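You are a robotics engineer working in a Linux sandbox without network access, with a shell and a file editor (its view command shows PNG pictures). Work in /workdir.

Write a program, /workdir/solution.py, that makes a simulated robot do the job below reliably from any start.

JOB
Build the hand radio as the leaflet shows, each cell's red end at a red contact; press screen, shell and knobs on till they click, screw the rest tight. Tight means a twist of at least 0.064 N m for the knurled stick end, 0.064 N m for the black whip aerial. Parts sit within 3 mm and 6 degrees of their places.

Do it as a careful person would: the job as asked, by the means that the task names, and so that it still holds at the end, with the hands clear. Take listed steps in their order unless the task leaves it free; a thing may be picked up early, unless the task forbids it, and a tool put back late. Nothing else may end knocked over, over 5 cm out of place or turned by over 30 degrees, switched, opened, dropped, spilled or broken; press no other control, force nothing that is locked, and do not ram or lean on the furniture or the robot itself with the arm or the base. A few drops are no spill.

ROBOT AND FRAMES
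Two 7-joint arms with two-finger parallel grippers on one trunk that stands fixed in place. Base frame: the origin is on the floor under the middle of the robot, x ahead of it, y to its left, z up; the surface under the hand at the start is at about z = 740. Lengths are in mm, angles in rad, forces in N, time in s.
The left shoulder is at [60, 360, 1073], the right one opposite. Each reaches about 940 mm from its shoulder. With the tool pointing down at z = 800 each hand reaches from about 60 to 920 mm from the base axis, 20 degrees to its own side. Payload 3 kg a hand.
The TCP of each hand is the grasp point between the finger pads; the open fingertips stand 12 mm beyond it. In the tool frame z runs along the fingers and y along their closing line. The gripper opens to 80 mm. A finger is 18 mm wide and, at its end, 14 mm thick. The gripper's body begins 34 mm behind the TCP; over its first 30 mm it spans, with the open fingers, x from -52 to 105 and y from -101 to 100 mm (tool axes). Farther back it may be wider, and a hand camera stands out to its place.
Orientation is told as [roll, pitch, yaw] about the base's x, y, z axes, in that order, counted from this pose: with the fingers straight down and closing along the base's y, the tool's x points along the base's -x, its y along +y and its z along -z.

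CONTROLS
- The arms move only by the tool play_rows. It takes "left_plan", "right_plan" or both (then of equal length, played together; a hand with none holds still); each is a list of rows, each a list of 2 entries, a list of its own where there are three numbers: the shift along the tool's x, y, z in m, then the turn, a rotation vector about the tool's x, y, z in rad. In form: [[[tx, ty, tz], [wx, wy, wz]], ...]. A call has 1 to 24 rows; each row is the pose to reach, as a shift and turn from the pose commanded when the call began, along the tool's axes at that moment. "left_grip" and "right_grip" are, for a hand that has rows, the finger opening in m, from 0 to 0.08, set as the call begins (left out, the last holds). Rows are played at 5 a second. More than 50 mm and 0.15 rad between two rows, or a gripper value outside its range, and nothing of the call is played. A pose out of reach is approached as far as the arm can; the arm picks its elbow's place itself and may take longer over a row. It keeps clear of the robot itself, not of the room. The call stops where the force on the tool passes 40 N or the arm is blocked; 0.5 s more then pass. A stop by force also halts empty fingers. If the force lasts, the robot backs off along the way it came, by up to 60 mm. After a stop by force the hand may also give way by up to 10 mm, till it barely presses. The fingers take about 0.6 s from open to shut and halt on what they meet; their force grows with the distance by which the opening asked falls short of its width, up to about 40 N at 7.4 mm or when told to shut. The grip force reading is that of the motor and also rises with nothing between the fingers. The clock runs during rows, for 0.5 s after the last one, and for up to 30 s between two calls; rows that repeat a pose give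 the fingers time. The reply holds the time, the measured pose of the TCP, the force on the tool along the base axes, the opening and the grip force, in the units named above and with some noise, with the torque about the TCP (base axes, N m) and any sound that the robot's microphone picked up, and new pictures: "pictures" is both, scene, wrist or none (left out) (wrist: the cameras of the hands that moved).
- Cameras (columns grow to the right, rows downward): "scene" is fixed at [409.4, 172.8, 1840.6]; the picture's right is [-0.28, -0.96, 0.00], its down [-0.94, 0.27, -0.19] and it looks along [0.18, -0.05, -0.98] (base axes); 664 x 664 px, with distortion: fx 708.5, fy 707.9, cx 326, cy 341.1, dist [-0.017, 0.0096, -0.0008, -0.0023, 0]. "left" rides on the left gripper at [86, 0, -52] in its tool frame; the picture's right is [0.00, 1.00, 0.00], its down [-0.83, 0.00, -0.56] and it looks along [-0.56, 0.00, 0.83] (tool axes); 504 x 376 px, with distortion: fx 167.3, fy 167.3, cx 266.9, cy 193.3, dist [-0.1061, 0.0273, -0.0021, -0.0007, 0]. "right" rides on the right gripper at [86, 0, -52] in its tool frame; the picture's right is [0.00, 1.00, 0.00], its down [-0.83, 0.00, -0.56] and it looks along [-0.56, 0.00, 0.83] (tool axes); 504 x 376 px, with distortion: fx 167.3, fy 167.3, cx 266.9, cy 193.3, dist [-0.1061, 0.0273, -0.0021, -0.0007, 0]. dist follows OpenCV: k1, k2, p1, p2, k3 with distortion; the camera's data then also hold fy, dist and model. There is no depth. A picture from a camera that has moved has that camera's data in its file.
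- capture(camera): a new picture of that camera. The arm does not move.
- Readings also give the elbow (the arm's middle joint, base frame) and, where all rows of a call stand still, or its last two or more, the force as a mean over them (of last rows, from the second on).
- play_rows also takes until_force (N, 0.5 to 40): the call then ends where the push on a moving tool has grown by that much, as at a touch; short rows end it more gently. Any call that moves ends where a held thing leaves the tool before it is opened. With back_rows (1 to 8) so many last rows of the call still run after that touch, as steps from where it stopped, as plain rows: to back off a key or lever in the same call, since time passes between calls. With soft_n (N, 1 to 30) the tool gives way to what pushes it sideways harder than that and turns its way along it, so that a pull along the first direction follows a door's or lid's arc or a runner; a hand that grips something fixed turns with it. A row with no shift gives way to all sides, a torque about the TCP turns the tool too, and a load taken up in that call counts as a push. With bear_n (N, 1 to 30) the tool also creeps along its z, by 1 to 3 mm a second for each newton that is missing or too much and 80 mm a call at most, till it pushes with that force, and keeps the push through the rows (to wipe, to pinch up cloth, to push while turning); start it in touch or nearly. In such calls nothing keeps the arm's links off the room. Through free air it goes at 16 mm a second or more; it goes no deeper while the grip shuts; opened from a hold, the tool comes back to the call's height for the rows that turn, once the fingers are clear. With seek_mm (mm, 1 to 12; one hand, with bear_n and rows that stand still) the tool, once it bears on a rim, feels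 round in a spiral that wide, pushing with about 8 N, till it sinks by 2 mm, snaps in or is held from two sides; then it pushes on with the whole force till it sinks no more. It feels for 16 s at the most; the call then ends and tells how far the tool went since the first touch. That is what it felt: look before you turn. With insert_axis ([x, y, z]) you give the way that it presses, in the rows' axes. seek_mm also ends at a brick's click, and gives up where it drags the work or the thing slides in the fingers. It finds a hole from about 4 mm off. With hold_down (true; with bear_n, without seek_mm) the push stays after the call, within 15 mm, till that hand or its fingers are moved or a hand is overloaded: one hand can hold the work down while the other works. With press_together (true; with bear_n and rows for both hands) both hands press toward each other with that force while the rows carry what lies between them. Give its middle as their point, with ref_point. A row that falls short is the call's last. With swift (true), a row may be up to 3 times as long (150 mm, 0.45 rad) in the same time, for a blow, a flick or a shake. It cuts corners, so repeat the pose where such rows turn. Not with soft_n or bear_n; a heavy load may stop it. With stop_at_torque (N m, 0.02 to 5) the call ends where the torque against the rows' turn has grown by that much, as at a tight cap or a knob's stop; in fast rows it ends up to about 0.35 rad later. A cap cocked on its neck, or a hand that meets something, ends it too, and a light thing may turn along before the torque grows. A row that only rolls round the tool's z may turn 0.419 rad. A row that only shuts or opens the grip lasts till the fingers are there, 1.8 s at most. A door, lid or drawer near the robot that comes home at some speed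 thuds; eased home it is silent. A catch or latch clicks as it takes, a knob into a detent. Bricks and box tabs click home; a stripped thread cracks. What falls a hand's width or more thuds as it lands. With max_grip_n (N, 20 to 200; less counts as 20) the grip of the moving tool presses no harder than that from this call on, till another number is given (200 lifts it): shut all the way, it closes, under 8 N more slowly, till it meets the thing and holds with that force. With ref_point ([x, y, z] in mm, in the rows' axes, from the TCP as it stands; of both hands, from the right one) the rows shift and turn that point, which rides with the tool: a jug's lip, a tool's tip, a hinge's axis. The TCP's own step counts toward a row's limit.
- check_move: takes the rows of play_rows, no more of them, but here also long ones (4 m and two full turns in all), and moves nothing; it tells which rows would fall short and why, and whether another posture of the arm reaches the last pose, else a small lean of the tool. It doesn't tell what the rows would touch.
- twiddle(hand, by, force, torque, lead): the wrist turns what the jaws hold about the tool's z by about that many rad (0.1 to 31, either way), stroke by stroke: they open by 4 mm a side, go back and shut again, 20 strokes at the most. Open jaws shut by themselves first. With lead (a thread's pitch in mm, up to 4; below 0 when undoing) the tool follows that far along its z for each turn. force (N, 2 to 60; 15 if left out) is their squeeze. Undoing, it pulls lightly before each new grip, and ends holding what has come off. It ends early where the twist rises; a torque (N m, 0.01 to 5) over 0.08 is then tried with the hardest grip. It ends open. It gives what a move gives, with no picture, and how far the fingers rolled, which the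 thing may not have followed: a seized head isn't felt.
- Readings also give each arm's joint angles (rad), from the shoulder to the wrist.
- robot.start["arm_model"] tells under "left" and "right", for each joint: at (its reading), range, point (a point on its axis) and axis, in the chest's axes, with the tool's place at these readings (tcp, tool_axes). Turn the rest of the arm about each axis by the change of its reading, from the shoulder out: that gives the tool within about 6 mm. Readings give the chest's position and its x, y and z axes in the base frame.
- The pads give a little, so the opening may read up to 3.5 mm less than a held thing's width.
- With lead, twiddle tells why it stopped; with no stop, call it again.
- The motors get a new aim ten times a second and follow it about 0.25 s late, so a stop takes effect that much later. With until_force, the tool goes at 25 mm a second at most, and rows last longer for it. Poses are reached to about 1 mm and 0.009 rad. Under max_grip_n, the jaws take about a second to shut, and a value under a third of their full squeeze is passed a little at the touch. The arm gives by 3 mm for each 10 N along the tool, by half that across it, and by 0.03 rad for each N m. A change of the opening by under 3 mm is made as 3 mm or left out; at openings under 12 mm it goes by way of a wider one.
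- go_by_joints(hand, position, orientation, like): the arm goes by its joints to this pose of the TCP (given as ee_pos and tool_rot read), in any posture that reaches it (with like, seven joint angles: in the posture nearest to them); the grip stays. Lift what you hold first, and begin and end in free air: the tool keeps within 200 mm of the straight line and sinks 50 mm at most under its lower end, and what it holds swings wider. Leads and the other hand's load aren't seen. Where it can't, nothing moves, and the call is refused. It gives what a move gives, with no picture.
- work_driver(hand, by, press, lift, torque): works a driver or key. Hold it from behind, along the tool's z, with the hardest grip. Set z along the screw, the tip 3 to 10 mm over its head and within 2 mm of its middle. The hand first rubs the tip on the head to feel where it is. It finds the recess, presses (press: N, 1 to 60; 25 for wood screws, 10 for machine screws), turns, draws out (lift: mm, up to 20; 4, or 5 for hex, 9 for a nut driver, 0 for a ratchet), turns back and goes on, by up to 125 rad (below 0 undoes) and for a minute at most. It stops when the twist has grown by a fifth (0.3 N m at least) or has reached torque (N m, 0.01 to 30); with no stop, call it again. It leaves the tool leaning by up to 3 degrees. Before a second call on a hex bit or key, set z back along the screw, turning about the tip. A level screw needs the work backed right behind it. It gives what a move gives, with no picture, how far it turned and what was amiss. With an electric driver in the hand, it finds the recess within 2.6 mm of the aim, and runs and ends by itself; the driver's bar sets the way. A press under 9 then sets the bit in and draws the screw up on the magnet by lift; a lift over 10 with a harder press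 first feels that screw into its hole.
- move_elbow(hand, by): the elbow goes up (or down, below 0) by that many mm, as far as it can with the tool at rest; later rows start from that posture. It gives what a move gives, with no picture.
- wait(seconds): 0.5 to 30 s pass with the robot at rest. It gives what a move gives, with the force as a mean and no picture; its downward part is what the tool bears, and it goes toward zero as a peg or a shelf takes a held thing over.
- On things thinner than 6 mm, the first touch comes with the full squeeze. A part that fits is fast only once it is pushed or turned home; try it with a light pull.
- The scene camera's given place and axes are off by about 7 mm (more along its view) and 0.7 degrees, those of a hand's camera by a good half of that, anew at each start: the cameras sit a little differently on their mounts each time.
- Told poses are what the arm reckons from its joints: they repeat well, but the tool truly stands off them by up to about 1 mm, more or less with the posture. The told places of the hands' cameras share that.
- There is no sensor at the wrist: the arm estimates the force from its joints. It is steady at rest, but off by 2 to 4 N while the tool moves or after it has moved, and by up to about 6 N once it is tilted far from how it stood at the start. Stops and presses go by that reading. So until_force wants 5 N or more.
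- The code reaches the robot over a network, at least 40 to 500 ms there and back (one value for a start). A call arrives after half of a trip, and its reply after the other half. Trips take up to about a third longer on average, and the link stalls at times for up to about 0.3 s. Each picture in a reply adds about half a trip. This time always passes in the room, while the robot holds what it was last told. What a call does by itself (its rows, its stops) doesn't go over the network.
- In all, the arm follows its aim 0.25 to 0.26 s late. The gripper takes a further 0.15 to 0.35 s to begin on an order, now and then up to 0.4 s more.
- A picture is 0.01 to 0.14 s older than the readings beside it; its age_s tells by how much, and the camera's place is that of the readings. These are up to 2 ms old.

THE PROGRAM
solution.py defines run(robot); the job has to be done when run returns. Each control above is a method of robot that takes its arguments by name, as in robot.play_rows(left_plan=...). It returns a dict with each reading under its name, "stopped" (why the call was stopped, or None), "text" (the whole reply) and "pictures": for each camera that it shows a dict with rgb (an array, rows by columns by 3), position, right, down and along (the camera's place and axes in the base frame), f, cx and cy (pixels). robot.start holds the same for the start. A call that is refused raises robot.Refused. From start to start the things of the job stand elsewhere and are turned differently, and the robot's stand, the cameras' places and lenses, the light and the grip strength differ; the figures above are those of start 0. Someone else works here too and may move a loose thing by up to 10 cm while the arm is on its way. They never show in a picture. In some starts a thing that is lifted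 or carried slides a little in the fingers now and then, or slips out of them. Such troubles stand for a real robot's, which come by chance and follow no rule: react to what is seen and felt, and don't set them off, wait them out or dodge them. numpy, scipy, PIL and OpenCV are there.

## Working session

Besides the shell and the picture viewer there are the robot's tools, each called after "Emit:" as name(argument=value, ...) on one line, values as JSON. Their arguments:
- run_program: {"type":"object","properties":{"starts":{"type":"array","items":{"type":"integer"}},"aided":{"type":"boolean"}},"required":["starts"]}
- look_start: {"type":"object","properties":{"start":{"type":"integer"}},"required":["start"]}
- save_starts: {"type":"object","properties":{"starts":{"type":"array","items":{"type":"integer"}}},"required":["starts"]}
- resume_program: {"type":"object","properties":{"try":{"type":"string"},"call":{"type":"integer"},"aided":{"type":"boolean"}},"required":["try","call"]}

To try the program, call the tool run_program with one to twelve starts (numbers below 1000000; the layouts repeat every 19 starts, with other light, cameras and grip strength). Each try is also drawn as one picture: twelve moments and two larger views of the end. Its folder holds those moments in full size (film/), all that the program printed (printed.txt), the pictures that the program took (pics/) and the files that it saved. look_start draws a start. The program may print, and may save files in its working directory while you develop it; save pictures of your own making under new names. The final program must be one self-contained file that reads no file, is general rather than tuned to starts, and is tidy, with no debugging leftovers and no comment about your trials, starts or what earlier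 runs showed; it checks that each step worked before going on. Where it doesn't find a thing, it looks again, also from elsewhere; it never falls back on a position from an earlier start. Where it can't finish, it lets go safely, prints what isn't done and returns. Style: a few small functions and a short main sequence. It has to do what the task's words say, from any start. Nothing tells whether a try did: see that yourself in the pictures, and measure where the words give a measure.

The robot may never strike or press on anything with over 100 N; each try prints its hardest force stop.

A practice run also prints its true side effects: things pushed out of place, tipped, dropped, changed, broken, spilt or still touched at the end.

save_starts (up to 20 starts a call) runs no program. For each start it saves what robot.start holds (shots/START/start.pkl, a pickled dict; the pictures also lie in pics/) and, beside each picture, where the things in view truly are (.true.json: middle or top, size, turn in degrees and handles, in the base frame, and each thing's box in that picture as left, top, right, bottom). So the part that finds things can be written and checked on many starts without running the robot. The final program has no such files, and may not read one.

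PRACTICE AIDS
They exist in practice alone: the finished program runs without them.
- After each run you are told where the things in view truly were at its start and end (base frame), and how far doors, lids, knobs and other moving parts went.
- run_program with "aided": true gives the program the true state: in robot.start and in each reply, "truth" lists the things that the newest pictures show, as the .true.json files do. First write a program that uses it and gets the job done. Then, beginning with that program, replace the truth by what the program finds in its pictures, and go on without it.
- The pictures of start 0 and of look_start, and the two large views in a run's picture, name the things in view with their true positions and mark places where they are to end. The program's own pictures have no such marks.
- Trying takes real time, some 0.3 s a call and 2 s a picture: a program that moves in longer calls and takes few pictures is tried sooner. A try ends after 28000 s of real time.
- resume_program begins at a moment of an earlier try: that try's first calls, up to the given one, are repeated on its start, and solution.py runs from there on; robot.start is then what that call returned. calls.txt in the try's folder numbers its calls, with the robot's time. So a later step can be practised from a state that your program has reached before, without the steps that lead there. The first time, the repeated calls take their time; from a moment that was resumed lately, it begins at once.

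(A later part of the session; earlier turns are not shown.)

```bash
cd /workdir; ls; wc -l src/*; cat src/f_find.py
```

```text
__pycache__
build.py
cal0.py
cal1.py
chk.py
ck.py
devlib.py
devrun.py
dims.py
ds.py
dv.py
e1.py
ed.py
fake.py
final.py
m2.py
m3.py
meas.py
off.py
pics
pv.py
quick.py
resume.txt
rp.py
runs
shots
sol_drop.py
sol_full.py
solution.py
src
start0
t1.py
t10.py
t11.py
t12.py
t13.py
t14.py
t15.py
t16.py
t17.py
t18.py
t19.py
t2.py
t20.py
t21.py
t22.py
t23.py
t24.py
t25.py
t26.py
t27.py
t28.py
t29.py
t3.py
t30.py
t31.py
t32.py
t33.py
t34.py
t35.py
t36.py
t37.py
t4.py
t40.py
t41.py
t42.py
t43.py
t44.py
t45.py
t46.py
t47.py
t48.py
t5.py
t6.py
t7.py
t8.py
t9.py
tr.sh
v
      0 src/__pycache__
    184 src/a_geom.py
    172 src/b_kit.py
    478 src/c_see.py
    254 src/d_arm.py
    232 src/e_plan.py
    244 src/f_find.py
    329 src/g_job.py
     58 src/kin0.py
   1951 total
from e_plan import *  # DEV


# ---------------------------------------------------------------- looking about

LOOKOUTS = [(-250, 140), (-230, 350), (-60, 400), (70, 380), (130, 270), (-80, 190), (60, 110)]
SURE, LIKELY = .28, .17


def set_up(robot):
    """Both arms, at a bench as first guessed from the mat."""
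    bench = Bench(pose((700, 0, 740 - TABLE_Z)))
    left, right = arms = [Arm(robot, side, bench) for side in ("left", "right")]
    left.other, right.other = right, left
    views = [View(picture, camera_pose(picture)) for picture in robot.start["pictures"].values()]
    tray, eye = find_mat(views, 740), np.array(robot.start["pictures"]["scene"]["position"])
    if tray is None:
        for arm in arms:
            arm.choose_home(eye)
            arm.park()
        picture = robot.capture(camera="scene")["pictures"]["scene"]
        tray = find_mat(views + [View(picture, camera_pose(picture))] + [arm.look() for arm in arms], 740)
    if tray is None:
        raise Trouble("the mat was not found")
    bench.tray, bench.leaflet = tray, tray @ LEAFLET_AT
    for arm in arms:
        arm.choose_home(eye)
    return arms


def look_at(arm, target, radius, **wishes):
    arm.travel(*viewpoint(arm, target, radius, **wishes))
    return arm.look()


def tray_views(arm, near):
    """Views of the tray with the hand turned and tilted in several ways."""
    middle, views = apply(arm.bench.tray, 10 * Z), []
    way = middle - arm.chain.points[0]
    for spin, tilt in ((-1.5, 0), (0, .55), (0, 0), (1.5, 0))[::1 if arm.side == "left" else -1]:
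        like = turned(Z * (np.arctan2(way[1], way[0]) + spin)) @ turned(-Y * tilt) @ DOWN
        views.append(look_at(arm, middle, near * .42, like=like, near=near, firm=3))
    return views


def tune(arm, views, distant):
    """Finds from views of the empty tray how the camera sits on the hand and how the arm's reckoning is off."""
    tray, mount, share = calibrate(views, arm.bench.tray, distant)
    note("tune", arm.side, tray[:3, 3], rotvec(tray)[2], (inv(arm.mount) @ mount)[:3, 3], share)  # DEV
    if share < .45:
        raise Trouble("the lower shell was not found")
    if arm.side == "left":
        arm.bench.tray = tray
    back = pose(arm.bench.tray[:3, 3] - tray[:3, 3])
    arm.mount, arm.bias, arm.tool, arm.aim = mount, arm.bias @ inv(back), back @ arm.tool, back @ arm.aim
    for view in views + distant:
        view.tool = back @ view.tool
        view.camera = view.tool @ mount


def scan(arm, spots):
    """Views from above some spots of the tray's frame, told for the left arm."""
    views, bench = [], arm.bench
    for x, y in spots:
        at = apply(bench.tray, (x, y if arm.side == "left" else -y, 130))
        poses = [pose(at, -Y * tilt) @ DOWN for tilt in (0, .2, .4, .6)]
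        for T, q, cramp in zip(poses, *arm.chain.solve(poses)):
            if cramp < 1 and hand_clearance(bench, T, bench.cloud(), 80) > 12:
                with contextlib.suppress(Trouble):
                    arm.travel(T, q)
                    views.append(arm.look())
                break
    return views


def nearest_arm(arms, point):
    """The arm that reaches a point with most ease."""
    return min(arms, key=lambda arm: abs(norm(point - arm.chain.points[0]) - 620) + .15 * norm(point - arm.tool[:3, 3]))


def inspect(arms, target, radius, count, but=None):
    """Close views of a ball from different sides."""
    arm, views = nearest_arm(arms, target), []
    for _ in range(count):
        rays = [unit(target - view.eye) for view in views]
        views.append(look_at(arm, target, radius, seen=rays, but=but, near=max(90, 1.7 * radius)))
    return views


def best_of(parts):
    return max(parts, key=lambda part: part.score)


def match_any(kind, spot, views, bench, but=None):
    """The best fit of a part near a spot, at rest in a usual way or else tumbled."""
    found = match(kind, spot, views, bench, but)
    if found.score < 1.2 * SURE or bench.perch(spot, kind.shape.size / 2):
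        found = best_of([found, match(kind, spot, views, bench, but, tumbled_guesses)])
    return found


def identify(kind, spot, views, arms, search):
    """The missing part that best fits what lies at a spot; where the views leave doubt, the hand looks closer."""
    bench = arms[0].bench
    found = match(kind, spot, [] if kind in DULL else views, bench)
    if found.score < SURE:
        with contextlib.suppress(Trouble):
            close = inspect(arms, spot, kind.shape.size / 2 + 16, 2)
            kinds = [k for k in dict.fromkeys(bench.missing()) if k is kind or {k, kind} <= set(DULL)]
            found = best_of(search(k, spot, close, bench) for k in kinds)
            if found.score < 1.5 * SURE and norm((found.middle - spot)[:2]) > 6:
                found = best_of([found, *(match(k, found.middle, close, bench) for k in kinds)])
    note("identify", kind.name, spot, [(found.kind.name, round(float(found.score), 2))])  # DEV
    return found


def admit(parts, least, bench):
    """Adds to the known parts those that are missing, fit at least so well and clash with none; gives how many."""
    count = len(bench.parts)
    for part in sorted(parts, key=lambda part: -part.score):
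        if part.score > least and part.kind in bench.missing() and not any(map(part.overlaps, bench.parts)):
            bench.parts.append(part)
    return len(bench.parts) - count


def take_stock(views, arms, least=SURE, search=match):
    """Finds in some views the parts that are not known yet, if they fit at least so well."""
    bench = arms[0].bench
    survey, tried = Survey(views, bench), {kind.telltale: [] for kind in STOCK}
    for kind in dict.fromkeys(bench.missing()):
        misses = 0
        while kind in bench.missing() and misses < 4:
            spot = survey.spot(kind, tried[kind.telltale])
            if spot is None:
                break
            tried[kind.telltale].append(spot)
            if admit([identify(kind, spot, views, arms, search)], least, bench):
                survey.explain(bench.parts[-1].kind.shape, bench.parts[-1].T)
            else:
                misses += 1


def search_bench(arms):
    """Looks all over the bench from new places till no part is missing; parts in doubt are sought anew."""
    bench = arms[0].bench
    for shift, least, search in ((35, SURE, match), (-35, SURE, match_any), (0, LIKELY, match_any)):
        if bench.missing():
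            views = [view for arm in arms for view in scan(arm, np.add(LOOKOUTS, (-20, shift)))]
            bench.parts = [part for part in bench.parts if part.seated or search is match or part.score > 1.2 * SURE]
            take_stock(views, arms, least, search)


def get_bearings(arms):
    """Finds the tray, the leaflet and all parts, and tunes both cameras."""
    bench, views = arms[0].bench, {}
    for arm in arms:
        views[arm] = tray_views(arm, 175), scan(arm, LOOKOUTS)
        tune(arm, *views[arm])
    everything = [view for near, distant in views.values() for view in near + distant]
    bench.leaflet = find_leaflet(everything, bench)
    take_stock(everything, arms)
    for arm, (near, distant) in views.items():
        tune(arm, near + tray_views(arm, 110), distant)
    search_bench(arms)
    bench.scene = aligned(scene_view(arms), bench)


def scene_view(arms):
    """The scene camera's view of the bench, with both arms out of the way."""
    for arm in arms:
        arm.park()
    picture, last = arms[0].robot.capture(camera="scene")["pictures"]["scene"], arms[0].bench.scene
    return View(picture, last.camera if last else camera_pose(picture))


def hollowness(part, views, end):
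    """For each view that faces one end (1 or -1) of a round part: how much darker than its rim the middle shows."""
    shape = part.kind.shape
    centre, normal = apply(part.T, Z * shape.middle[2] * (1 + end)), part.T[:3, 2] * end
    ring = np.c_[np.cos(SPINS), np.sin(SPINS), 0 * SPINS] @ part.T[:3, :3].T
    shades = [[np.log(view.colours(centre + ring * r).mean(1) + 10) for r in (.8, shape.corners[:, 0].max() * .72)]
              for view in views if unit(view.eye - centre) @ normal > .45 and view.shows(centre)]
    return [np.median(rim) - np.mean(middle) for middle, rim in shades]


def find_bore(part, views, arms):
    """Turns a knob's or stick end's pose over if its bore is at the other end."""
    for end in (1, -1):
        if part.T[2, 2] * end > -.3 and not hollowness(part, views, end):
            ray = unit(-part.T[:3, 2] * end - .6 * Z)
            views = views + [look_at(nearest_arm(arms, part.middle), part.middle, 16, near=80, but=part, along=ray)]
    part.T = judge(part.kind, part.T, views, arms[0].bench, part).T
    top, foot = (np.mean(hollowness(part, views, end) or .25) for end in (1, -1))
    note("bore", part.kind.name, lean(part.T), *(np.array(hollowness(part, views, end)) for end in (1, -1)))  # DEV
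    if top > foot:
        part.T = part.T @ pose(2 * part.kind.shape.middle * Z, X * np.pi)


def locate(part, arms):
    """Measures a loose part from close by; one that is not there is lost."""
    bench, kind = arms[0].bench, part.kind
    views = inspect(arms, part.middle, kind.shape.size / 2 + 6, 2, but=part)
    found = judge(kind, part.T, views, bench, part)
    if found.score < 1.2 * SURE:
        search = match_any if bench.perch(part.middle, kind.shape.size / 2) else match
        found = best_of([found, search(kind, part.middle, views, bench, part)])
    note("locate", kind.name, found.score, found.middle, kind.apart(found.T, part.T), lean(found.T))  # DEV
    if found.score < LIKELY:
        bench.lose(part)
        raise Trouble(f"the {kind.name} is not where it was")
    part.T, part.score = found.T, max(part.score, found.score)
    if kind in (STICK, KNOB):
        find_bore(part, views, arms)


def find_lost(spots, arms):
    """Looks for lost parts at some spots, and then all over."""
    bench, doubtful = arms[0].bench, []
    for spot in spots:
        with contextlib.suppress(Trouble):
            kinds = list(dict.fromkeys(bench.missing()))
            views = kinds and inspect(arms, spot, max(kind.shape.size for kind in kinds) / 2 + 16, 3)
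            found = [match_any(kind, spot, views, bench) for kind in kinds]
            note("lost", [(p.kind.name, round(float(p.score), 2), p.middle, p.T[2, :3]) for p in found]) if found else 0  # DEV
            admit(found, SURE, bench)
            doubtful += found
    admit(doubtful, LIKELY, bench)
    search_bench(arms)


def keep_track(arms):
    """Finds the parts again that were lost or have moved since the scene camera's last view."""
    bench, view = arms[0].bench, scene_view(arms)
    change = changes(bench.scene, view)
    for part in bench.loose():
        if lookup(change, view.project(apply(part.T, part.kind.shape.dots))).mean() > .15:
            note("stirred", part.kind.name, lookup(change, view.project(apply(part.T, part.kind.shape.dots))).mean())  # DEV
            with contextlib.suppress(Trouble):
                locate(part, arms)
    if bench.missing():
        find_lost(changed_spots(change, view, bench) + bench.clues, arms)
    bench.scene, bench.clues = view, []
    if bench.missing():
        raise Trouble(f"the {bench.missing()[0].name} was not found")wc: src/__pycache__: Is a directory
```

```bash
cd /workdir; cat src/b_kit.py; cat src/c_see.py
```

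```text
from a_geom import *  # DEV


# ---------------------------------------------------------------- the kit
# Seats are told in the tray's frame: its origin is on the mat under the middle of the lower shell,
# x runs from the cells to the aerial, y to the left.

class Kind:
    """A sort of part: its shape, symmetry and ways to rest. It is gripped by its first solid, or else by a spare."""

    def __init__(self, name, shape, fold, rests, *spare, lifts=(0,), trust=1.):
        self.name, self.shape, self.fold, self.lifts = name, shape, fold, lifts
        self.trust = trust * min(1, shape.size / 40) ** .2  # small and plain shapes may fit a picture by chance
        self.handles = shape.solids[0], *spare
        colour = max(sorted(set(shape.colours)), key=list(shape.colours).count)
        self.telltale = None if colour in ("steel", "silver", "khaki") else colour
        self.twins = [turned(Z * 2 * np.pi * k / fold) for k in range(fold)]
        self.rests = [swing(unit(np.array(up, float)), Z) for up in rests]

    def apart(self, A, B):
        """About how far two poses of such a part lie from each other."""
        middle, turn = self.shape.middle, A[:3, :3].T @ B[:3, :3]
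        cosine = turn[2, 2] if self.fold == ROUND else max(np.sum(turn * twin[:3, :3]) - 1 for twin in self.twins) / 2
        return norm(apply(A, middle) - apply(B, middle)) + np.arccos(np.clip(cosine, -1, 1)) * self.shape.size / 2


def gimbal(colour):
    return Kind(colour + " gimbal", Shape(
        box(43.6, 43.6, 0, 25, colour), rod(38, 25, 31.3, colour), rod(31, 31.3, 31.4, "any"),
        rod(6.5, 31.4, 38.4, "any"), rod(4, 38.4, 47.4, "steel"), gap=3), 4, [Z, X], rod(38, 25, 31.3, colour))


ROUND = 24
CELL = Kind("cell", Shape(rod(18, 0, 56.4, "teal"), rod(18, 56.4, 64, "red"), rod(14.5, -.1, 0, "any"),
                          rod(8, 64, 64.6, "any")), ROUND, [X])
SENDER = Kind("sender", Shape(box(15.6, 35.6, 0, 23.6, "steel"), rod(8, 23.6, 31.6, "brass"),
                              rod(5.8, 31.6, 40.4, "brass")), 2, [Z, X, Y, (.94, 0, -.34)], rod(7, 23.6, 40, "brass"))
SPEAKER = Kind("speaker", Shape(rod(17.8, 0, 17.5, "black"), rod(18, 15, 17.6, "steel")), ROUND, [Z, X, -Z])
BOARD = Kind("board", Shape(box(14, 30, 1.4, 10.4, "any", x=13), box(62, 42, 0, 1.4, "green", corner=2.5),
                            box(6, 17.5, 1.4, 9.6, "black", x=-10)), 1, [Z], lifts=(0, 7))
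SCREEN = Kind("screen", Shape(box(27.6, 39.6, 15, 24, "black"), box(14, 26, 0, 15, "black"),
                              box(23, 35, 24, 24.1, "mint")), 2, [Z, X, Y, (.9, 0, .43), (0, .9, .43), -Z],
              box(14, 26, 0, 15, "black"))
POT = Kind("pot", Shape(box(17.8, 21.8, 0, 21.6, "khaki"), rod(6, 23.5, 37, "steel"), rod(8.4, 21.6, 23.5, "steel"),
                        rod(6, 37, 42, "steel", taper=.4)), 2, [Z, X, Y], rod(6, 23.5, 37, "steel"))
RED_GIMBAL, BLUE_GIMBAL = gimbal("red"), gimbal("blue")
SHELL = Kind("upper shell", Shape(
    box(19.4, 12, 23.6, 40, "white", x=20.8), box(120.3, 176.3, 0, 23.6, "white", corner=9),
    box(29, 41, 23.6, 23.7, "any", x=-9), rod(13, 23.6, 23.7, "any", x=45),
    *(rod(d, 23.6, 23.7, "any", x, i * y) for d, x, y in ((39, 0, 50), (9, 42, 58)) for i in (1, -1)), gap=4), 1, [Z])
KNOB = Kind("knob", Shape(rod(19.9, 0, 13.9, "orange"), rod(6, -.1, 0, "bore"), gap=2), ROUND, [Z, X, -Z])
STICK = Kind("stick end", Shape(rod(11.5, 0, 17.1, "silver"), rod(4.4, -.1, 0, "bore"), gap=1.6), ROUND, [X, Z, -Z],
             trust=.83)
AERIAL = Kind("aerial", Shape(
    rod(12.4, 46, 60, "black"), rod(12.4, 13, 46, "black"), rod(10.4, 0, 13, "any"),
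    rod(12.4, 60, 77.5, "black", taper=.83), rod(10.3, 77.5, 81, "black", taper=.73)), ROUND, [Z, X],
    rod(12.4, 13, 60, "black"))

CLICKED, SCREWED = (SCREEN, SHELL, KNOB), (STICK, AERIAL)
DULL = [AERIAL, SCREEN, SPEAKER, SENDER, POT, POT, STICK, STICK]
STOCK = [SHELL, RED_GIMBAL, BLUE_GIMBAL, BOARD, CELL, CELL, KNOB, KNOB] + DULL

MAT = box(280, 780, -9, 0, "mat")
TABLE_Z = -9
TABLE = box(790, 1220, -40, TABLE_Z, "wood", x=-20, y=15)
LEAFLET = Shape(box(2, 420, 0, 297, "white"), gap=15)
LEAFLET_AT = pose((168, 0, -5), Y * np.pi / 6)
POCKETS = [(0, 50, 22.4, 22.4, 10.4, 12.6), (0, -50, 22.4, 22.4, 10.4, 12.6), (42, 58, 9.4, 11.4, 7.4, 11.6),
           (42, -58, 9.4, 11.4, 7.4, 11.6), (45, 0, 8.4, 18.4, 7.4, 12.5)]
SIGNS = list(itertools.product((1, -1), repeat=2))
BRACKETS = [box(*size, 4, top, "mark", x + i * (hx + 2.4 - size[0] / 2), y + j * (hy + 2.4 - size[1] / 2))
            for x, y, hx, hy, arm, top in POCKETS for i, j in SIGNS for size in ((arm, 2.4), (2.4, arm))]
GUARDS = [box(2.4, 6, 4, 16.5, "mark", -44 + i * 10.65, j * y) for i, j in SIGNS for y in (24.5, 72.5)]
POSTS = [rod(6.7, 4, 8.5, "mark", 1.5 + i * 25.5, i * 14) for i in (1, -1)] + [rod(22.7, 4, 10.7, "mark", x=-43)]
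MARKS = Shape(*BRACKETS, *GUARDS, *POSTS, tops=True)
TRAY = Shape(*MARKS.solids, box(120, 176, 0, 4, "grey", corner=8),
             *(box(3, 170, 4, 11.4, "grey", x=i * 58.5) for i in (1, -1)),
             *(box(114, 3, 4, 11.4, "grey", y=i * 86.5) for i in (1, -1)),
             *(box(12, 2.4, 4, 20, "grey", -44, i * y) for i in (1, -1) for y in (14.3, 82.7)),
             *(box(3, 10, 4, 16, "grey", x, i * y) for i in (1, -1) for x, y in ((55.5, 30), (-55.5, 59))),
             *(box(10, 3, 4, 16, "grey", 0, i * 83.5) for i in (1, -1)))
HOLDERS = Shape(*(box(4, 6, 0, 11, "wood", x + i * 11.5, 305 + j * 25) for x in (-61, -106) for i, j in SIGNS),
                *(rod(3, 0, 9, "black", -110, y) for y in (-172, -214)),
                *(box(8, 40, 0, 6, "wood", x=i * 64.5) for i in (1, -1)),
                *(box(30, 8, 0, 6, "wood", y=i * 92.5) for i in (1, -1)))


class Part:
    """One part, where it was last seen."""

    def __init__(self, kind, T, score):
        self.kind, self.T, self.score, self.seated = kind, T, score, False

    def overlaps(self, other):
        return np.mean(other.kind.shape.depth(apply(inv(other.T) @ self.T, self.kind.shape.dots)) < 1) > .15

    @property
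    def middle(self):
        return apply(self.T, self.kind.shape.middle)


class Bench:
    """What stands on the table."""

    def __init__(self, tray):
        self.tray, self.leaflet, self.parts = tray, tray @ LEAFLET_AT, []
        self.scene, self.clues = None, []

    def lose(self, part):
        """Forgets where a part is, and keeps the spot under it as a clue."""
        self.parts.remove(part)
        self.clues.append(np.r_[part.middle[:2], self.ground(part.middle) + 9])

    def loose(self):
        return [part for part in self.parts if not part.seated]

    def missing(self):
        kinds = list(STOCK)
        for part in self.parts:
            kinds.remove(part.kind)
        return kinds

    def ground(self, points, margin=0.):
        """The height of the mat or the table under each point."""
        p = np.abs(apply(inv(self.tray), points)[..., :2])
        return self.tray[2, 3] + np.where(np.all(p < MAT.low[0, :2] + margin, -1), 0, TABLE_Z)

    def hover(self, shape, T, shifts=np.zeros(3)):
        """How far a thing, at each of the shifts, is above the ground under it."""
        points = apply(T, shape.dots)
        low = points[np.argsort(points[:, 2])[:np.sum(points[:, 2] < points[:, 2].min() - TABLE_Z)]]
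        points = low[::len(low) // 60 + 1] + shifts[..., None, :]
        return np.min(points[..., 2] - self.ground(points, -1), -1)

    def perch(self, spot, radius):
        """How high above the mat the radio reaches around a spot."""
        points = np.vstack([apply(T, shape.dots) for shape, T in [(TRAY, self.tray), *self.seated()]])
        return np.max(points[norm((points - spot)[:, :2]) < radius, 2] - self.tray[2, 3], initial=0)

    def seated(self):
        return [(part.kind.shape, part.T) for part in self.parts if part.seated]

    def from_leaflet(self, points):
        p = apply(inv(self.leaflet), points)
        return np.maximum(-p[..., 0] - 1, np.maximum(np.abs(p[..., 1]) - 210, p[..., 2] - 297))

    def room(self, points):
        """The distance of each point from the leaflet, the walls, and the ground with what may yet stand on it."""
        unknown = max((kind.shape.corners[:, 2].max() for kind in self.missing()), default=0)
        walls = np.min(TABLE.low[0, :2] + 25 - apply(inv(self.tray), points)[..., :2], -1)
        return np.min([points[..., 2] - self.ground(points, 1.5) - unknown, self.from_leaflet(points) - 4, walls], 0)

    def table(self, gap):
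        """A grid of points a little above the table, the mat and the radio, and which of them are not too far out."""
        x, y = np.meshgrid(*(np.arange(a, b, gap) for a, b in zip(TABLE.low[2, :2], TABLE.low[0, :2])), indexing="ij")
        points = apply(self.tray, np.stack([x, y, 0 * x], -1))
        points[..., 2] = self.ground(points) + 9
        over = (np.abs(x) < 62) & (np.abs(y) < 90)
        points[over, 2] += [.7 * self.perch(point, 8) for point in points[over]]
        return points, (self.from_leaflet(points) > 8) & (x < 300) & (np.abs(y - 15) < 590)

    def things(self, but=None):
        """The shapes and poses of all that stands up from the mat and the table."""
        fixed = [(TRAY, self.tray), (HOLDERS, self.tray), (LEAFLET, self.leaflet)]
        return fixed + [(part.kind.shape, part.T) for part in self.parts if part is not but]

    def neighbours(self, point, but=None):
        return [(shape, T) for shape, T in self.things(but)
                if norm(apply(T, shape.middle) - point) < 65 + shape.size / 2]

    def cloud(self, but=None):
        return np.vstack([apply(T, shape.dots) for shape, T in self.things(but)])
from b_kit import *  # DEV


# ---------------------------------------------------------------- pictures

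DOWN = np.diag([-1., 1, -1, 1])
BOX_POINTS = np.array([p for p in itertools.product((-1, 1), (-1, 0, 1), (-1, 1))])


def hand_boxes(opening, stroke=0.):
    """Middles and half sizes of the hand's boxes in the tool's frame; first the fingers, which open by a stroke."""
    a, b = opening / 2, (opening + stroke) / 2
    boxes = np.array([(-9, 9, a, b + 14, -9, 12), (-9, 9, -b - 14, -a, -9, 12),
                      (-11, 11, a + 3, b + 26, -34, -9), (-11, 11, -b - 26, -a - 3, -34, -9),
                      (-32, 32, -101, 101, -100, -34), (-52, 52, -101, 101, -160, -43),
                      (72, 96, -16, 16, -70, -47), (50, 112, -16, 16, -110, -64)], float)
    return (boxes[:, ::2] + boxes[:, 1::2]) / 2, (boxes[:, 1::2] - boxes[:, ::2]) / 2


def camera_pose(picture):
    axes = np.transpose([picture["right"], picture["down"], picture["along"]])
    return pose(picture["position"], Rotation.from_matrix(axes).as_matrix())


def white_balance(rgb):
    """The gains that give the mat in a picture its usual blue; None if too little of it shows."""
    mat = rgb[(rgb[..., 2] > 1.4 * rgb[..., 0] + 5) & (rgb[..., 1] > 45)]
    if len(mat) > 5000:
        return np.float32((.68, 1, 1.38) / np.median(mat / mat[:, 1:2], 0))


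def lookup(image, pixels):
    """The image's values at any array of pixel positions."""
    flat = pixels.reshape(-1, 2).astype(np.float32)
    rows = np.pad(flat, ((0, 256 - len(flat) % 256), (0, 0))).reshape(-1, 256, 2)
    values = cv2.remap(image, rows, None, cv2.INTER_LINEAR).reshape(-1, *image.shape[2:])
    return values[:len(flat)].reshape(pixels.shape[:-1] + image.shape[2:])


# Ranges of log(red / green), log(blue / green) and log(brightness).
COLOURS = {
    "teal": (-2, -.55, -.2, .1, 0, 9), "red": (.6, 3, -.33, .3, 0, 9), "orange": (.4, 1.3, -1.3, -.38, 0, 9),
    "green": (-1.2, -.33, -.9, -.25, 0, 9), "blue": (-1, -.1, .45, 2, 0, 9), "brass": (.12, .5, -2, -.6, 0, 9),
    "mint": (-.26, .02, -.42, -.08, 3.9, 9), "white": (-.09, .09, -.11, .07, 4.9, 9),
    "black": (-.4, .3, -.4, .35, 0, 3.8), "steel": (-.4, .25, -.45, .3, 3.8, 9), "khaki": (0, .3, -.7, -.15, 3.6, 9),
    "silver": (-.3, .13, -.17, .25, 3.8, 9)}


class View:
    """A picture, with the pose of its camera and of the hand that carries it."""

    def __init__(self, picture, camera, tool=None, opening=80.):
        self.picture, self.camera, self.tool = picture, camera, tool
        self.image = cv2.GaussianBlur(picture["rgb"].astype(np.float32), (0, 0), .6)
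        self.maps = {}
        self.free = np.zeros(self.image.shape[:2], np.uint8)
        self.free[3:-3 if tool is None else 318, 3:-3] = 1
        if tool is not None:
            for middle, half in list(zip(*hand_boxes(opening)))[:4]:
                self.cover(self.free, apply(tool, middle + half * BOX_POINTS))

    @property
    def eye(self):
        return self.camera[:3, 3]

    def project(self, points):
        c, p = (points - self.eye) @ self.camera[:3, :3], self.picture
        x, y = (np.clip(c[..., k] / np.maximum(c[..., 2], 1e-3), -3, 3) for k in (0, 1))
        k1, k2, p1, p2, k3 = p["dist"]
        r = x * x + y * y
        g = 1 + r * (k1 + r * (k2 + r * k3))
        return np.stack([p["f"] * (x * g + 2 * p1 * x * y + p2 * (r + 2 * x * x)) + p["cx"],
                         p["fy"] * (y * g + p1 * (r + 2 * y * y) + 2 * p2 * x * y) + p["cy"]], -1)

    def cover(self, mask, points):
        """Clears from a mask the pixels of the convex thing that these points span, and a rim around."""
        points = points[(points - self.eye) @ self.camera[:3, 2] > .4 * norm(points - self.eye)]
        if len(points):
            hull = cv2.convexHull(np.rint(self.project(points)).astype(np.int32))
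            cv2.polylines(cv2.fillConvexPoly(mask, hull, 0), [hull], True, 0, 4)

    def shows(self, points):
        return lookup(self.free, self.project(points)) > 0

    def colours(self, points):
        return lookup(self.image, self.project(points))

    def likeness(self, colour):
        """For each pixel, 0 to 255: how well it fits the colour's name."""
        if colour not in self.maps:
            r, g, b = cv2.split(cv2.log(self.image + 10))
            low, high = np.reshape(COLOURS[colour], (3, 2)).T.tolist()
            miss = sum(np.square((v - v.clip(lo, hi)) / soft)
                       for v, lo, hi, soft in zip((r - g, b - g, (r + g + b) / 3), low, high, (.08, .08, .25)))
            self.maps[colour] = (255 / (1 + miss) ** 2).astype(np.uint8)
        return self.maps[colour]

    def contrast(self):
        """For each pixel: how strong an edge runs through it, and twice the angle of the slope."""
        gx, gy = (cv2.Sobel(self.image, -1, k, 1 - k, scale=1 / 8) for k in (1, 0))
        xx, xy, yy = (cv2.transform(a * b, np.ones((1, 3))) for a, b in ((gx, gx), (gx, gy), (gy, gy)))
        grey = cv2.transform(self.image, np.ones((1, 3)) / 3)
        return np.sqrt((xx + yy) / (grey + 10)) / 1.2, np.arctan2(2 * xy, xx - yy)

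    def slopes(self):
        """For each of eight directions and each pixel, 0 to 255: how clearly an edge runs across it there."""
        if "slopes" not in self.maps:
            contrast, angle = self.contrast()
            clear = np.clip(contrast * 1.6 - .3, 0, 1) * (contrast > .7 * cv2.dilate(contrast, None)) * self.free
< truncated lines 282-393 >
...       likeness, shifts = zip(*(spot_marks(view, guess) for view in views))
        trials.append((sum(likeness), guess, rise, shifts))
    _, guess, rise, shifts = max(trials, key=lambda trial: trial[0])
    rows = [np.c_[-guess[:3, :3].T @ view.camera[:3, :3], np.eye(3)[:, :2]] for view in views]
    step = robust_step(np.vstack(rows), np.c_[shifts, [rise] * len(views)].ravel(), 1, 10,
                       np.array([5, 5, 5, 50, 50.]), 0)
    tray, mount, strayed = guess @ pose((*step[3:], -rise)), mount @ pose(step[:3]), np.zeros(12)
    give = np.array([20, 20, 2, 1e-5, 1e-5, .1, 8, 8, 8, .02, .02, .02])
    for reach in (3, 3, 2.5, 2, 2, 2, 1.5, 1.2, 1.2):
        rows = []
        for view in views + [view for view in distant if reach < 3 and norm(view.eye - tray[:3, 3]) < 330]:
            view.camera = view.tool @ mount
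            points, across, offset, weight = sightings(view, MARKS, tray, reach)
            R = view.camera[:3, :3]
            rows.append(np.c_[across, cross(points - tray[:3, 3], across),
                              -across @ R, -cross(points - view.eye, across) @ R, offset, weight])
        J, offset, weight = np.split(np.vstack(rows), [12, 13], 1)
        step = robust_step(J, offset[:, 0], weight[:, 0], reach * .7, give, strayed)
        strayed += step
        tray, mount = nudged(tray, step[:6]), mount @ pose(step[6:9], step[9:])
    return tray, mount, np.mean(weight * np.exp(-(offset / .8) ** 2))


# ---------------------------------------------------------------- finding parts

def facing(shape, T, view):
    """The surface points of known colour that face a view, and their colours; silver mirrors the ground it faces."""
    skin, eye = shape.skin, apply(inv(T), view.eye)
    rays = unit(eye - skin[:, :3])
    cosine = np.sum(rays * skin[:, 3:], 1)
    seen = (cosine > .2) & np.isin(shape.colours, list(COLOURS))
    seen &= (shape.colours != "silver") | ((2 * cosine[:, None] * skin[:, 3:] - rays) @ T[2, :3] > 0)
    seen[seen] = ~shape.hides(skin[seen, :3], eye)
    return apply(T, skin[seen, :3]), shape.colours[seen]


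def hue_share(shape, T, views, others=()):
    """How much of the shape's surface shows the right colour; each of its colours has a say."""
    shares = {}
    for view in views:
        points, colours = facing(shape, T, view)
        seen = unhidden(view, points, others)
        for colour in set(colours[seen]):
            pixels = view.project(points[seen & (colours == colour)])
            shares.setdefault(colour, []).extend(lookup(view.likeness(colour), pixels) / 255)
    if not shares:
        return 0
    return np.exp(np.average([np.log(np.mean(share) + .01) for share in shares.values()],
                             weights=[len(share) ** .5 for share in shares.values()]))


def shift_scores(shape, T, views, shifts):
    """How well each of the shifts lays the shape on the edges and colours in the views."""
    edge, hue = 0, 0
    for view in views:
        height, width = view.free.shape
        middle = apply(T, shape.middle)
        slide = np.rint(view.project(middle + shifts) - view.project(middle)).astype(int) @ [1, width]
        points, across, _ = (rows[::len(rows) // 50 + 1] for rows in shape.outline(T, view.eye))
        skin, colours = (rows[::len(rows) // 25 + 1] for rows in facing(shape, T, view))
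        pixels = view.project(np.r_[points, points + cross(unit(points - view.eye), across), skin])
        index, n = np.rint(pixels).astype(int).clip(0, [width - 1, height - 1]) @ [1, width], len(points)
        du, dv = (pixels[n:2 * n] - pixels[:n]).T
        layer = np.rint(np.arctan2(du, -dv) * 8 / np.pi).astype(int) % 8
        edge += view.slopes().take((index[:n] + layer * height * width)[:, None] + slide, mode="clip").sum(0) / (n + 1)
        hue += sum(view.likeness(colour).take(index[2 * n:][colours == colour, None] + slide, mode="clip").sum(0)
                   for colour in set(colours)) / (len(colours) + 1)
    return edge * (hue / len(views) + 60) / len(views) / 255 / 315


def best_shift(shape, T, views, shifts):
    scores = shift_scores(shape, T, views, shifts)
    return scores.max(), pose(shifts[scores.argmax()]) @ T


def postures(kind, spot, bench):
    """Every way in which a part may rest at a spot: level, or leaning on the edge of the mat."""
    local, leans = apply(inv(bench.tray), spot), [np.eye(4)]
    outside = np.abs(local[:2]) - MAT.low[0, :2]
    for k in (0, 1):
        if abs(outside[k]) < kind.shape.size / 2 + 8 and outside[1 - k] < 15:
            axis = cross(Z, bench.tray[:3, k]) * np.sign(local[k])
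            leans += [turned(axis * angle) for angle in (.17, .34, .6) if np.sin(angle) * kind.shape.size < 19]
    count = 36 if kind.shape.size > 40 else 24
    for rest, lean in itertools.product(kind.rests, leans):
        for k in range(-(-count // kind.fold) if abs(rest[2, 2]) > .99 else count):
            yield pose(spot) @ lean @ turned(Z * 2 * np.pi * k / count) @ rest @ pose(-kind.shape.middle)


def levelled(kind, T):
    """The nearest pose in which the part would rest on level ground, and by how much that turns it."""
    up = max((rest[2, :3] @ twin[:3, :3] for rest in kind.rests for twin in kind.twins), key=lambda u: u @ T[2, :3])
    if kind.fold == ROUND and abs(up[2]) < .1:
        up = unit(T[2, :3] * [1, 1, 0])
    turn = rotvec(swing(T[:3, :3] @ up, Z))
    return nudged(T @ pose(kind.shape.middle), np.r_[0, 0, 0, turn]) @ pose(-kind.shape.middle), norm(turn)


def judge(kind, T, views, bench, but=None):
    """Fits a resting part from a first guess, level if it can be."""
    shape, middle = kind.shape, apply(T, kind.shape.middle)
    others, perch = bench.neighbours(middle, but), bench.perch(middle, shape.size / 2)
    free, share = fit(shape, T, views, others=others)
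    fits = [(free, share, .85)] * int(perch > 0 or levelled(kind, free)[1] * shape.size > 3)
    for guess in T, free:
        level, turn = levelled(kind, guess)
        if turn < .15 or turn * shape.size <= 3:
            drop = min((bench.hover(shape, level) - lift for lift in kind.lifts), key=abs)
            fits.append((*fit(shape, pose(-Z * drop) @ level, views, ON_LEVEL, others=others), 1))
    T, share, trust = max(fits, key=lambda f: f[1] * f[2])
    height = bench.hover(shape, T)
    afloat = min(abs(height - lift) for lift in (*kind.lifts, np.clip(height, 0, perch)))
    share *= trust * (.25 + .75 * hue_share(shape, T, views, others)) / (1 + (afloat / 5) ** 2)
    return Part(kind, T, share * kind.trust)


def disc(radius, count=8):
    steps = np.linspace(-radius, radius, 2 * count + 1)
    return np.array([(x, y, 0) for x in steps for y in steps if np.hypot(x, y) < radius * 1.05])


def resting_guesses(kind, spot, views, bench):
    """Scores and poses for a part that rests on the mat or the table near a spot."""
    grid = disc(9 + kind.shape.size / 8)
    for T, lift in itertools.product(postures(kind, spot, bench), kind.lifts):
        yield best_shift(kind.shape, T, views, grid + np.outer(lift - bench.hover(kind.shape, T, grid), Z))


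def tumbled_guesses(kind, spot, views, bench):
    """Scores and poses for a part that lies any way near a spot, also on top of the radio."""
    perch = bench.perch(spot, kind.shape.size / 2 + 8)
    grid = np.vstack([disc(11 + kind.shape.size / 8) + Z * z for z in np.arange(-6, 7, 2) * min(1, .15 + perch)])
    for tilt in np.linspace(0, np.pi, 13):
        rolls = max(1, round(24 * np.sin(tilt) / kind.fold))
        for roll, spin in itertools.product(np.arange(rolls) / rolls / kind.fold, np.arange(24) / 24):
            T = pose(spot, Z * spin * 2 * np.pi) @ turned(Y * tilt) @ turned(Z * roll * 2 * np.pi)
            T = T @ pose(-kind.shape.middle)
            for lift in np.arange(6 * (perch > 0), perch + 7, 14) - bench.hover(kind.shape, T):
                yield best_shift(kind.shape, pose(Z * lift) @ T, views, grid)


def match(kind, spot, views, bench, but=None, guess=resting_guesses):
    """The best fit of a kind of part near a spot, apart from the known parts."""
    spot = np.r_[spot[:2], bench.ground(spot) + 10]
    around = spot + Z * bench.perch(spot, 12) + BOX_POINTS * [kind.shape.size / 3, kind.shape.size / 3, 6]
    views = [view for view in views if unhidden(view, around, bench.neighbours(spot, but)).mean() > .6]
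    views = sorted(views, key=lambda view: norm(view.eye - spot))[:3]
    guesses, picked = sorted(guess(kind, spot, views, bench) if views else (), key=lambda g: -g[0]), []
    known = [part for part in bench.parts if part is not but and norm(part.middle - spot) < 130]
    for score, T in guesses:
        if (len(picked) < (6 if guess is resting_guesses else 20) and score > .7 * guesses[0][0]
                and all(kind.apart(T, P) > 3 for P in picked) and not any(map(Part(kind, T, 0).overlaps, known))):
            picked.append(T)
    parts = [judge(kind, T, views, bench, but) for T in picked]
    return max(parts, key=lambda part: part.score, default=Part(kind, pose(spot), 0))


def aligned(view, bench):
    """A distant view with its camera's pose corrected, so that it shows the parts where they are known to be."""
    turns = disc(.04, 26) @ view.camera[:3, :3].T
    scores = sum(shift_scores(part.kind.shape, part.T, [view], cross(part.middle - view.eye, turns))
                 * part.kind.shape.size ** .5 * view.shows(part.middle) for part in bench.parts)
    view = View(view.picture, nudged(view.camera, np.r_[0, 0, 0, turns[np.argmax(scores)]]))
    for reach in (5, 5, 4, 3, 2, 2):
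        found = [sightings(view, part.kind.shape, part.T, reach) for part in bench.parts]
        points, across, offset, weight = map(np.concatenate, zip(*found))
        J = -np.c_[across, cross(points - view.eye, across)]
        view.camera = nudged(view.camera, robust_step(J, offset, weight, reach * .7, np.repeat([3, .005], 3), 0))
    note("scene", np.max(scores), np.median(scores), np.mean(weight * np.exp(-offset ** 2)))  # DEV
    return view


def changes(before, after):
    """For each pixel, 0 to 1: how plainly two views from one camera differ."""
    a, b = (cv2.log(view.image + 20) for view in (before, after))
    b -= np.median(b - a, (0, 1))
    change = sum(np.maximum(p - cv2.dilate(q, None), cv2.erode(q, None) - p).clip(0) for p, q in ((a, b), (b, a)))
    return np.clip(norm(change) / .3 - .17, 0, 1) * after.free


def changed_spots(change, view, bench):
    """The places on the bench that have changed most, the plainest first."""
    points, shown = bench.table(3)
    evidence, spots = cv2.GaussianBlur(lookup(change, view.project(points)) * shown, (0, 0), 3), []
    while len(spots) < 7 and evidence.max() > .04:
        near = norm((points - points.reshape(-1, 3)[evidence.argmax()])[..., :2]) < 42
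        spots.append(np.average(points[near], 0, evidence[near]))
        note("change", spots[-1], evidence.max())  # DEV
        evidence[near | (norm(points - spots[-1]) < 50)] = 0
    return spots


class Survey:
    """Where on the table some views show things that are not known yet."""

    def __init__(self, views, bench):
        (self.points, self.open), self.layers = bench.table(4), []
        border = np.vstack([spread(a, b, 20) for a, b in zip(MAT.low, np.roll(MAT.low, -1, 0))])
        border = apply(bench.tray, border[:, None] + [0, 0, 4.5] + BOX_POINTS * [2, 2, 4.5])
        for view in views:
            distance, free = norm(self.points - view.eye), view.free.copy()
            near, busy = distance < 420, 255 * np.clip(view.contrast()[0] - 1, 0, 1)
            for a, b in zip(border, np.roll(border, -1, 0)):
                view.cover(free, np.r_[a, b])
            self.layers.append((view, free, busy, near, view.project(self.points[near]), (200 / distance[near]) ** 2))
        for shape, T in bench.things():
            self.explain(shape, T)

    def explain(self, shape, T):
        """Leaves a known thing out from now on."""
        for points in [np.r_[s.low, s.high] for s in shape.solids] if shape is HOLDERS else [shape.dots]:
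            for view, free, *_ in self.layers:
                view.cover(free, apply(T, points))

    def spot(self, kind, tried):
        """The likeliest place for a kind of part, away from those tried; None if there is none."""
        sums, weights = np.zeros(self.open.shape), np.full(self.open.shape, .6)
        for view, free, busy, near, pixels, weight in self.layers:
            image = cv2.dilate(busy * free, None, iterations=2)
            if kind.telltale:
                most = image if kind.telltale in ("white", "black") else 255
                image = np.minimum(view.likeness(kind.telltale) * free, most)
            image = cv2.GaussianBlur(image, (0, 0), 3)
            weight = weight * (lookup(free, pixels) > 0)
            sums[near] += weight * np.log1p(lookup(image, pixels) / 20)
            weights[near] += weight
        evidence = cv2.GaussianBlur(np.expm1(sums / weights) * self.open, (0, 0), kind.shape.size / 18)
        for spot in tried:
            evidence[norm(self.points - spot) < 12 + kind.shape.size / 4] = 0
        if evidence.max() > (.5 if kind.telltale else 1.5):
            return self.points.reshape(-1, 3)[evidence.argmax()]


def find_leaflet(views, bench):
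    """The pose at which the leaflet's lower edges best part the paper from the wood around it."""
    edge = LEAFLET.edge[(LEAFLET.edge[:, 0] < 0) & (LEAFLET.edge[:, 2] < 130), :3]
    inward = unit(np.clip(edge, (-1, -209, 1), (-1, 209, 297)) - edge)
    steps = itertools.product(range(-15, 16, 3), range(-81, 82, 3), [0], [0], [0], np.arange(-5, 6) * .014)
    poses, scores = np.array([nudged(bench.leaflet, np.array(step)) for step in steps]), 0
    inside, outside = ((edge + gap * inward) @ poses[:, :3, :3].transpose(0, 2, 1) + poses[:, None, :3, 3]
                       for gap in (3, -3))
    for view in views:
        blueness = np.log((view.image[..., 2] + 5) / (view.image[..., 0] + 5)).clip(-.5, 0)
        a, b = (lookup(blueness, view.project(points)) for points in (inside, outside))
        scores += np.sum((a - b).clip(-.15, .15) * view.shows(inside) * view.shows(outside), 1)
    return fit(LEAFLET, poses[scores.argmax()], views, ON_LEVEL, (1.5, 1.2, 1.2))[0]


def drift(view, anchors, others):
    """By how much a view shows things, given as shape and pose, shifted from where they are known to be."""
    shift = np.zeros(3)
    for reach in (2.5, 2, 1.5, 1.2):
        moved = [(shape, pose(shift) @ T) for shape, T in anchors]
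        found = [sightings(view, shape, T, reach, others + moved[:k] + moved[k + 1:])
                 for k, (shape, T) in enumerate(moved)]
        _, across, offset, weight = map(np.concatenate, zip(*found))
        shift += robust_step(across, offset, weight, reach * .7, np.array([2, 2, .15]), shift)
    return shift, np.sum(weight * np.exp(-(offset / .8) ** 2)) / (len(weight) + 5)
```

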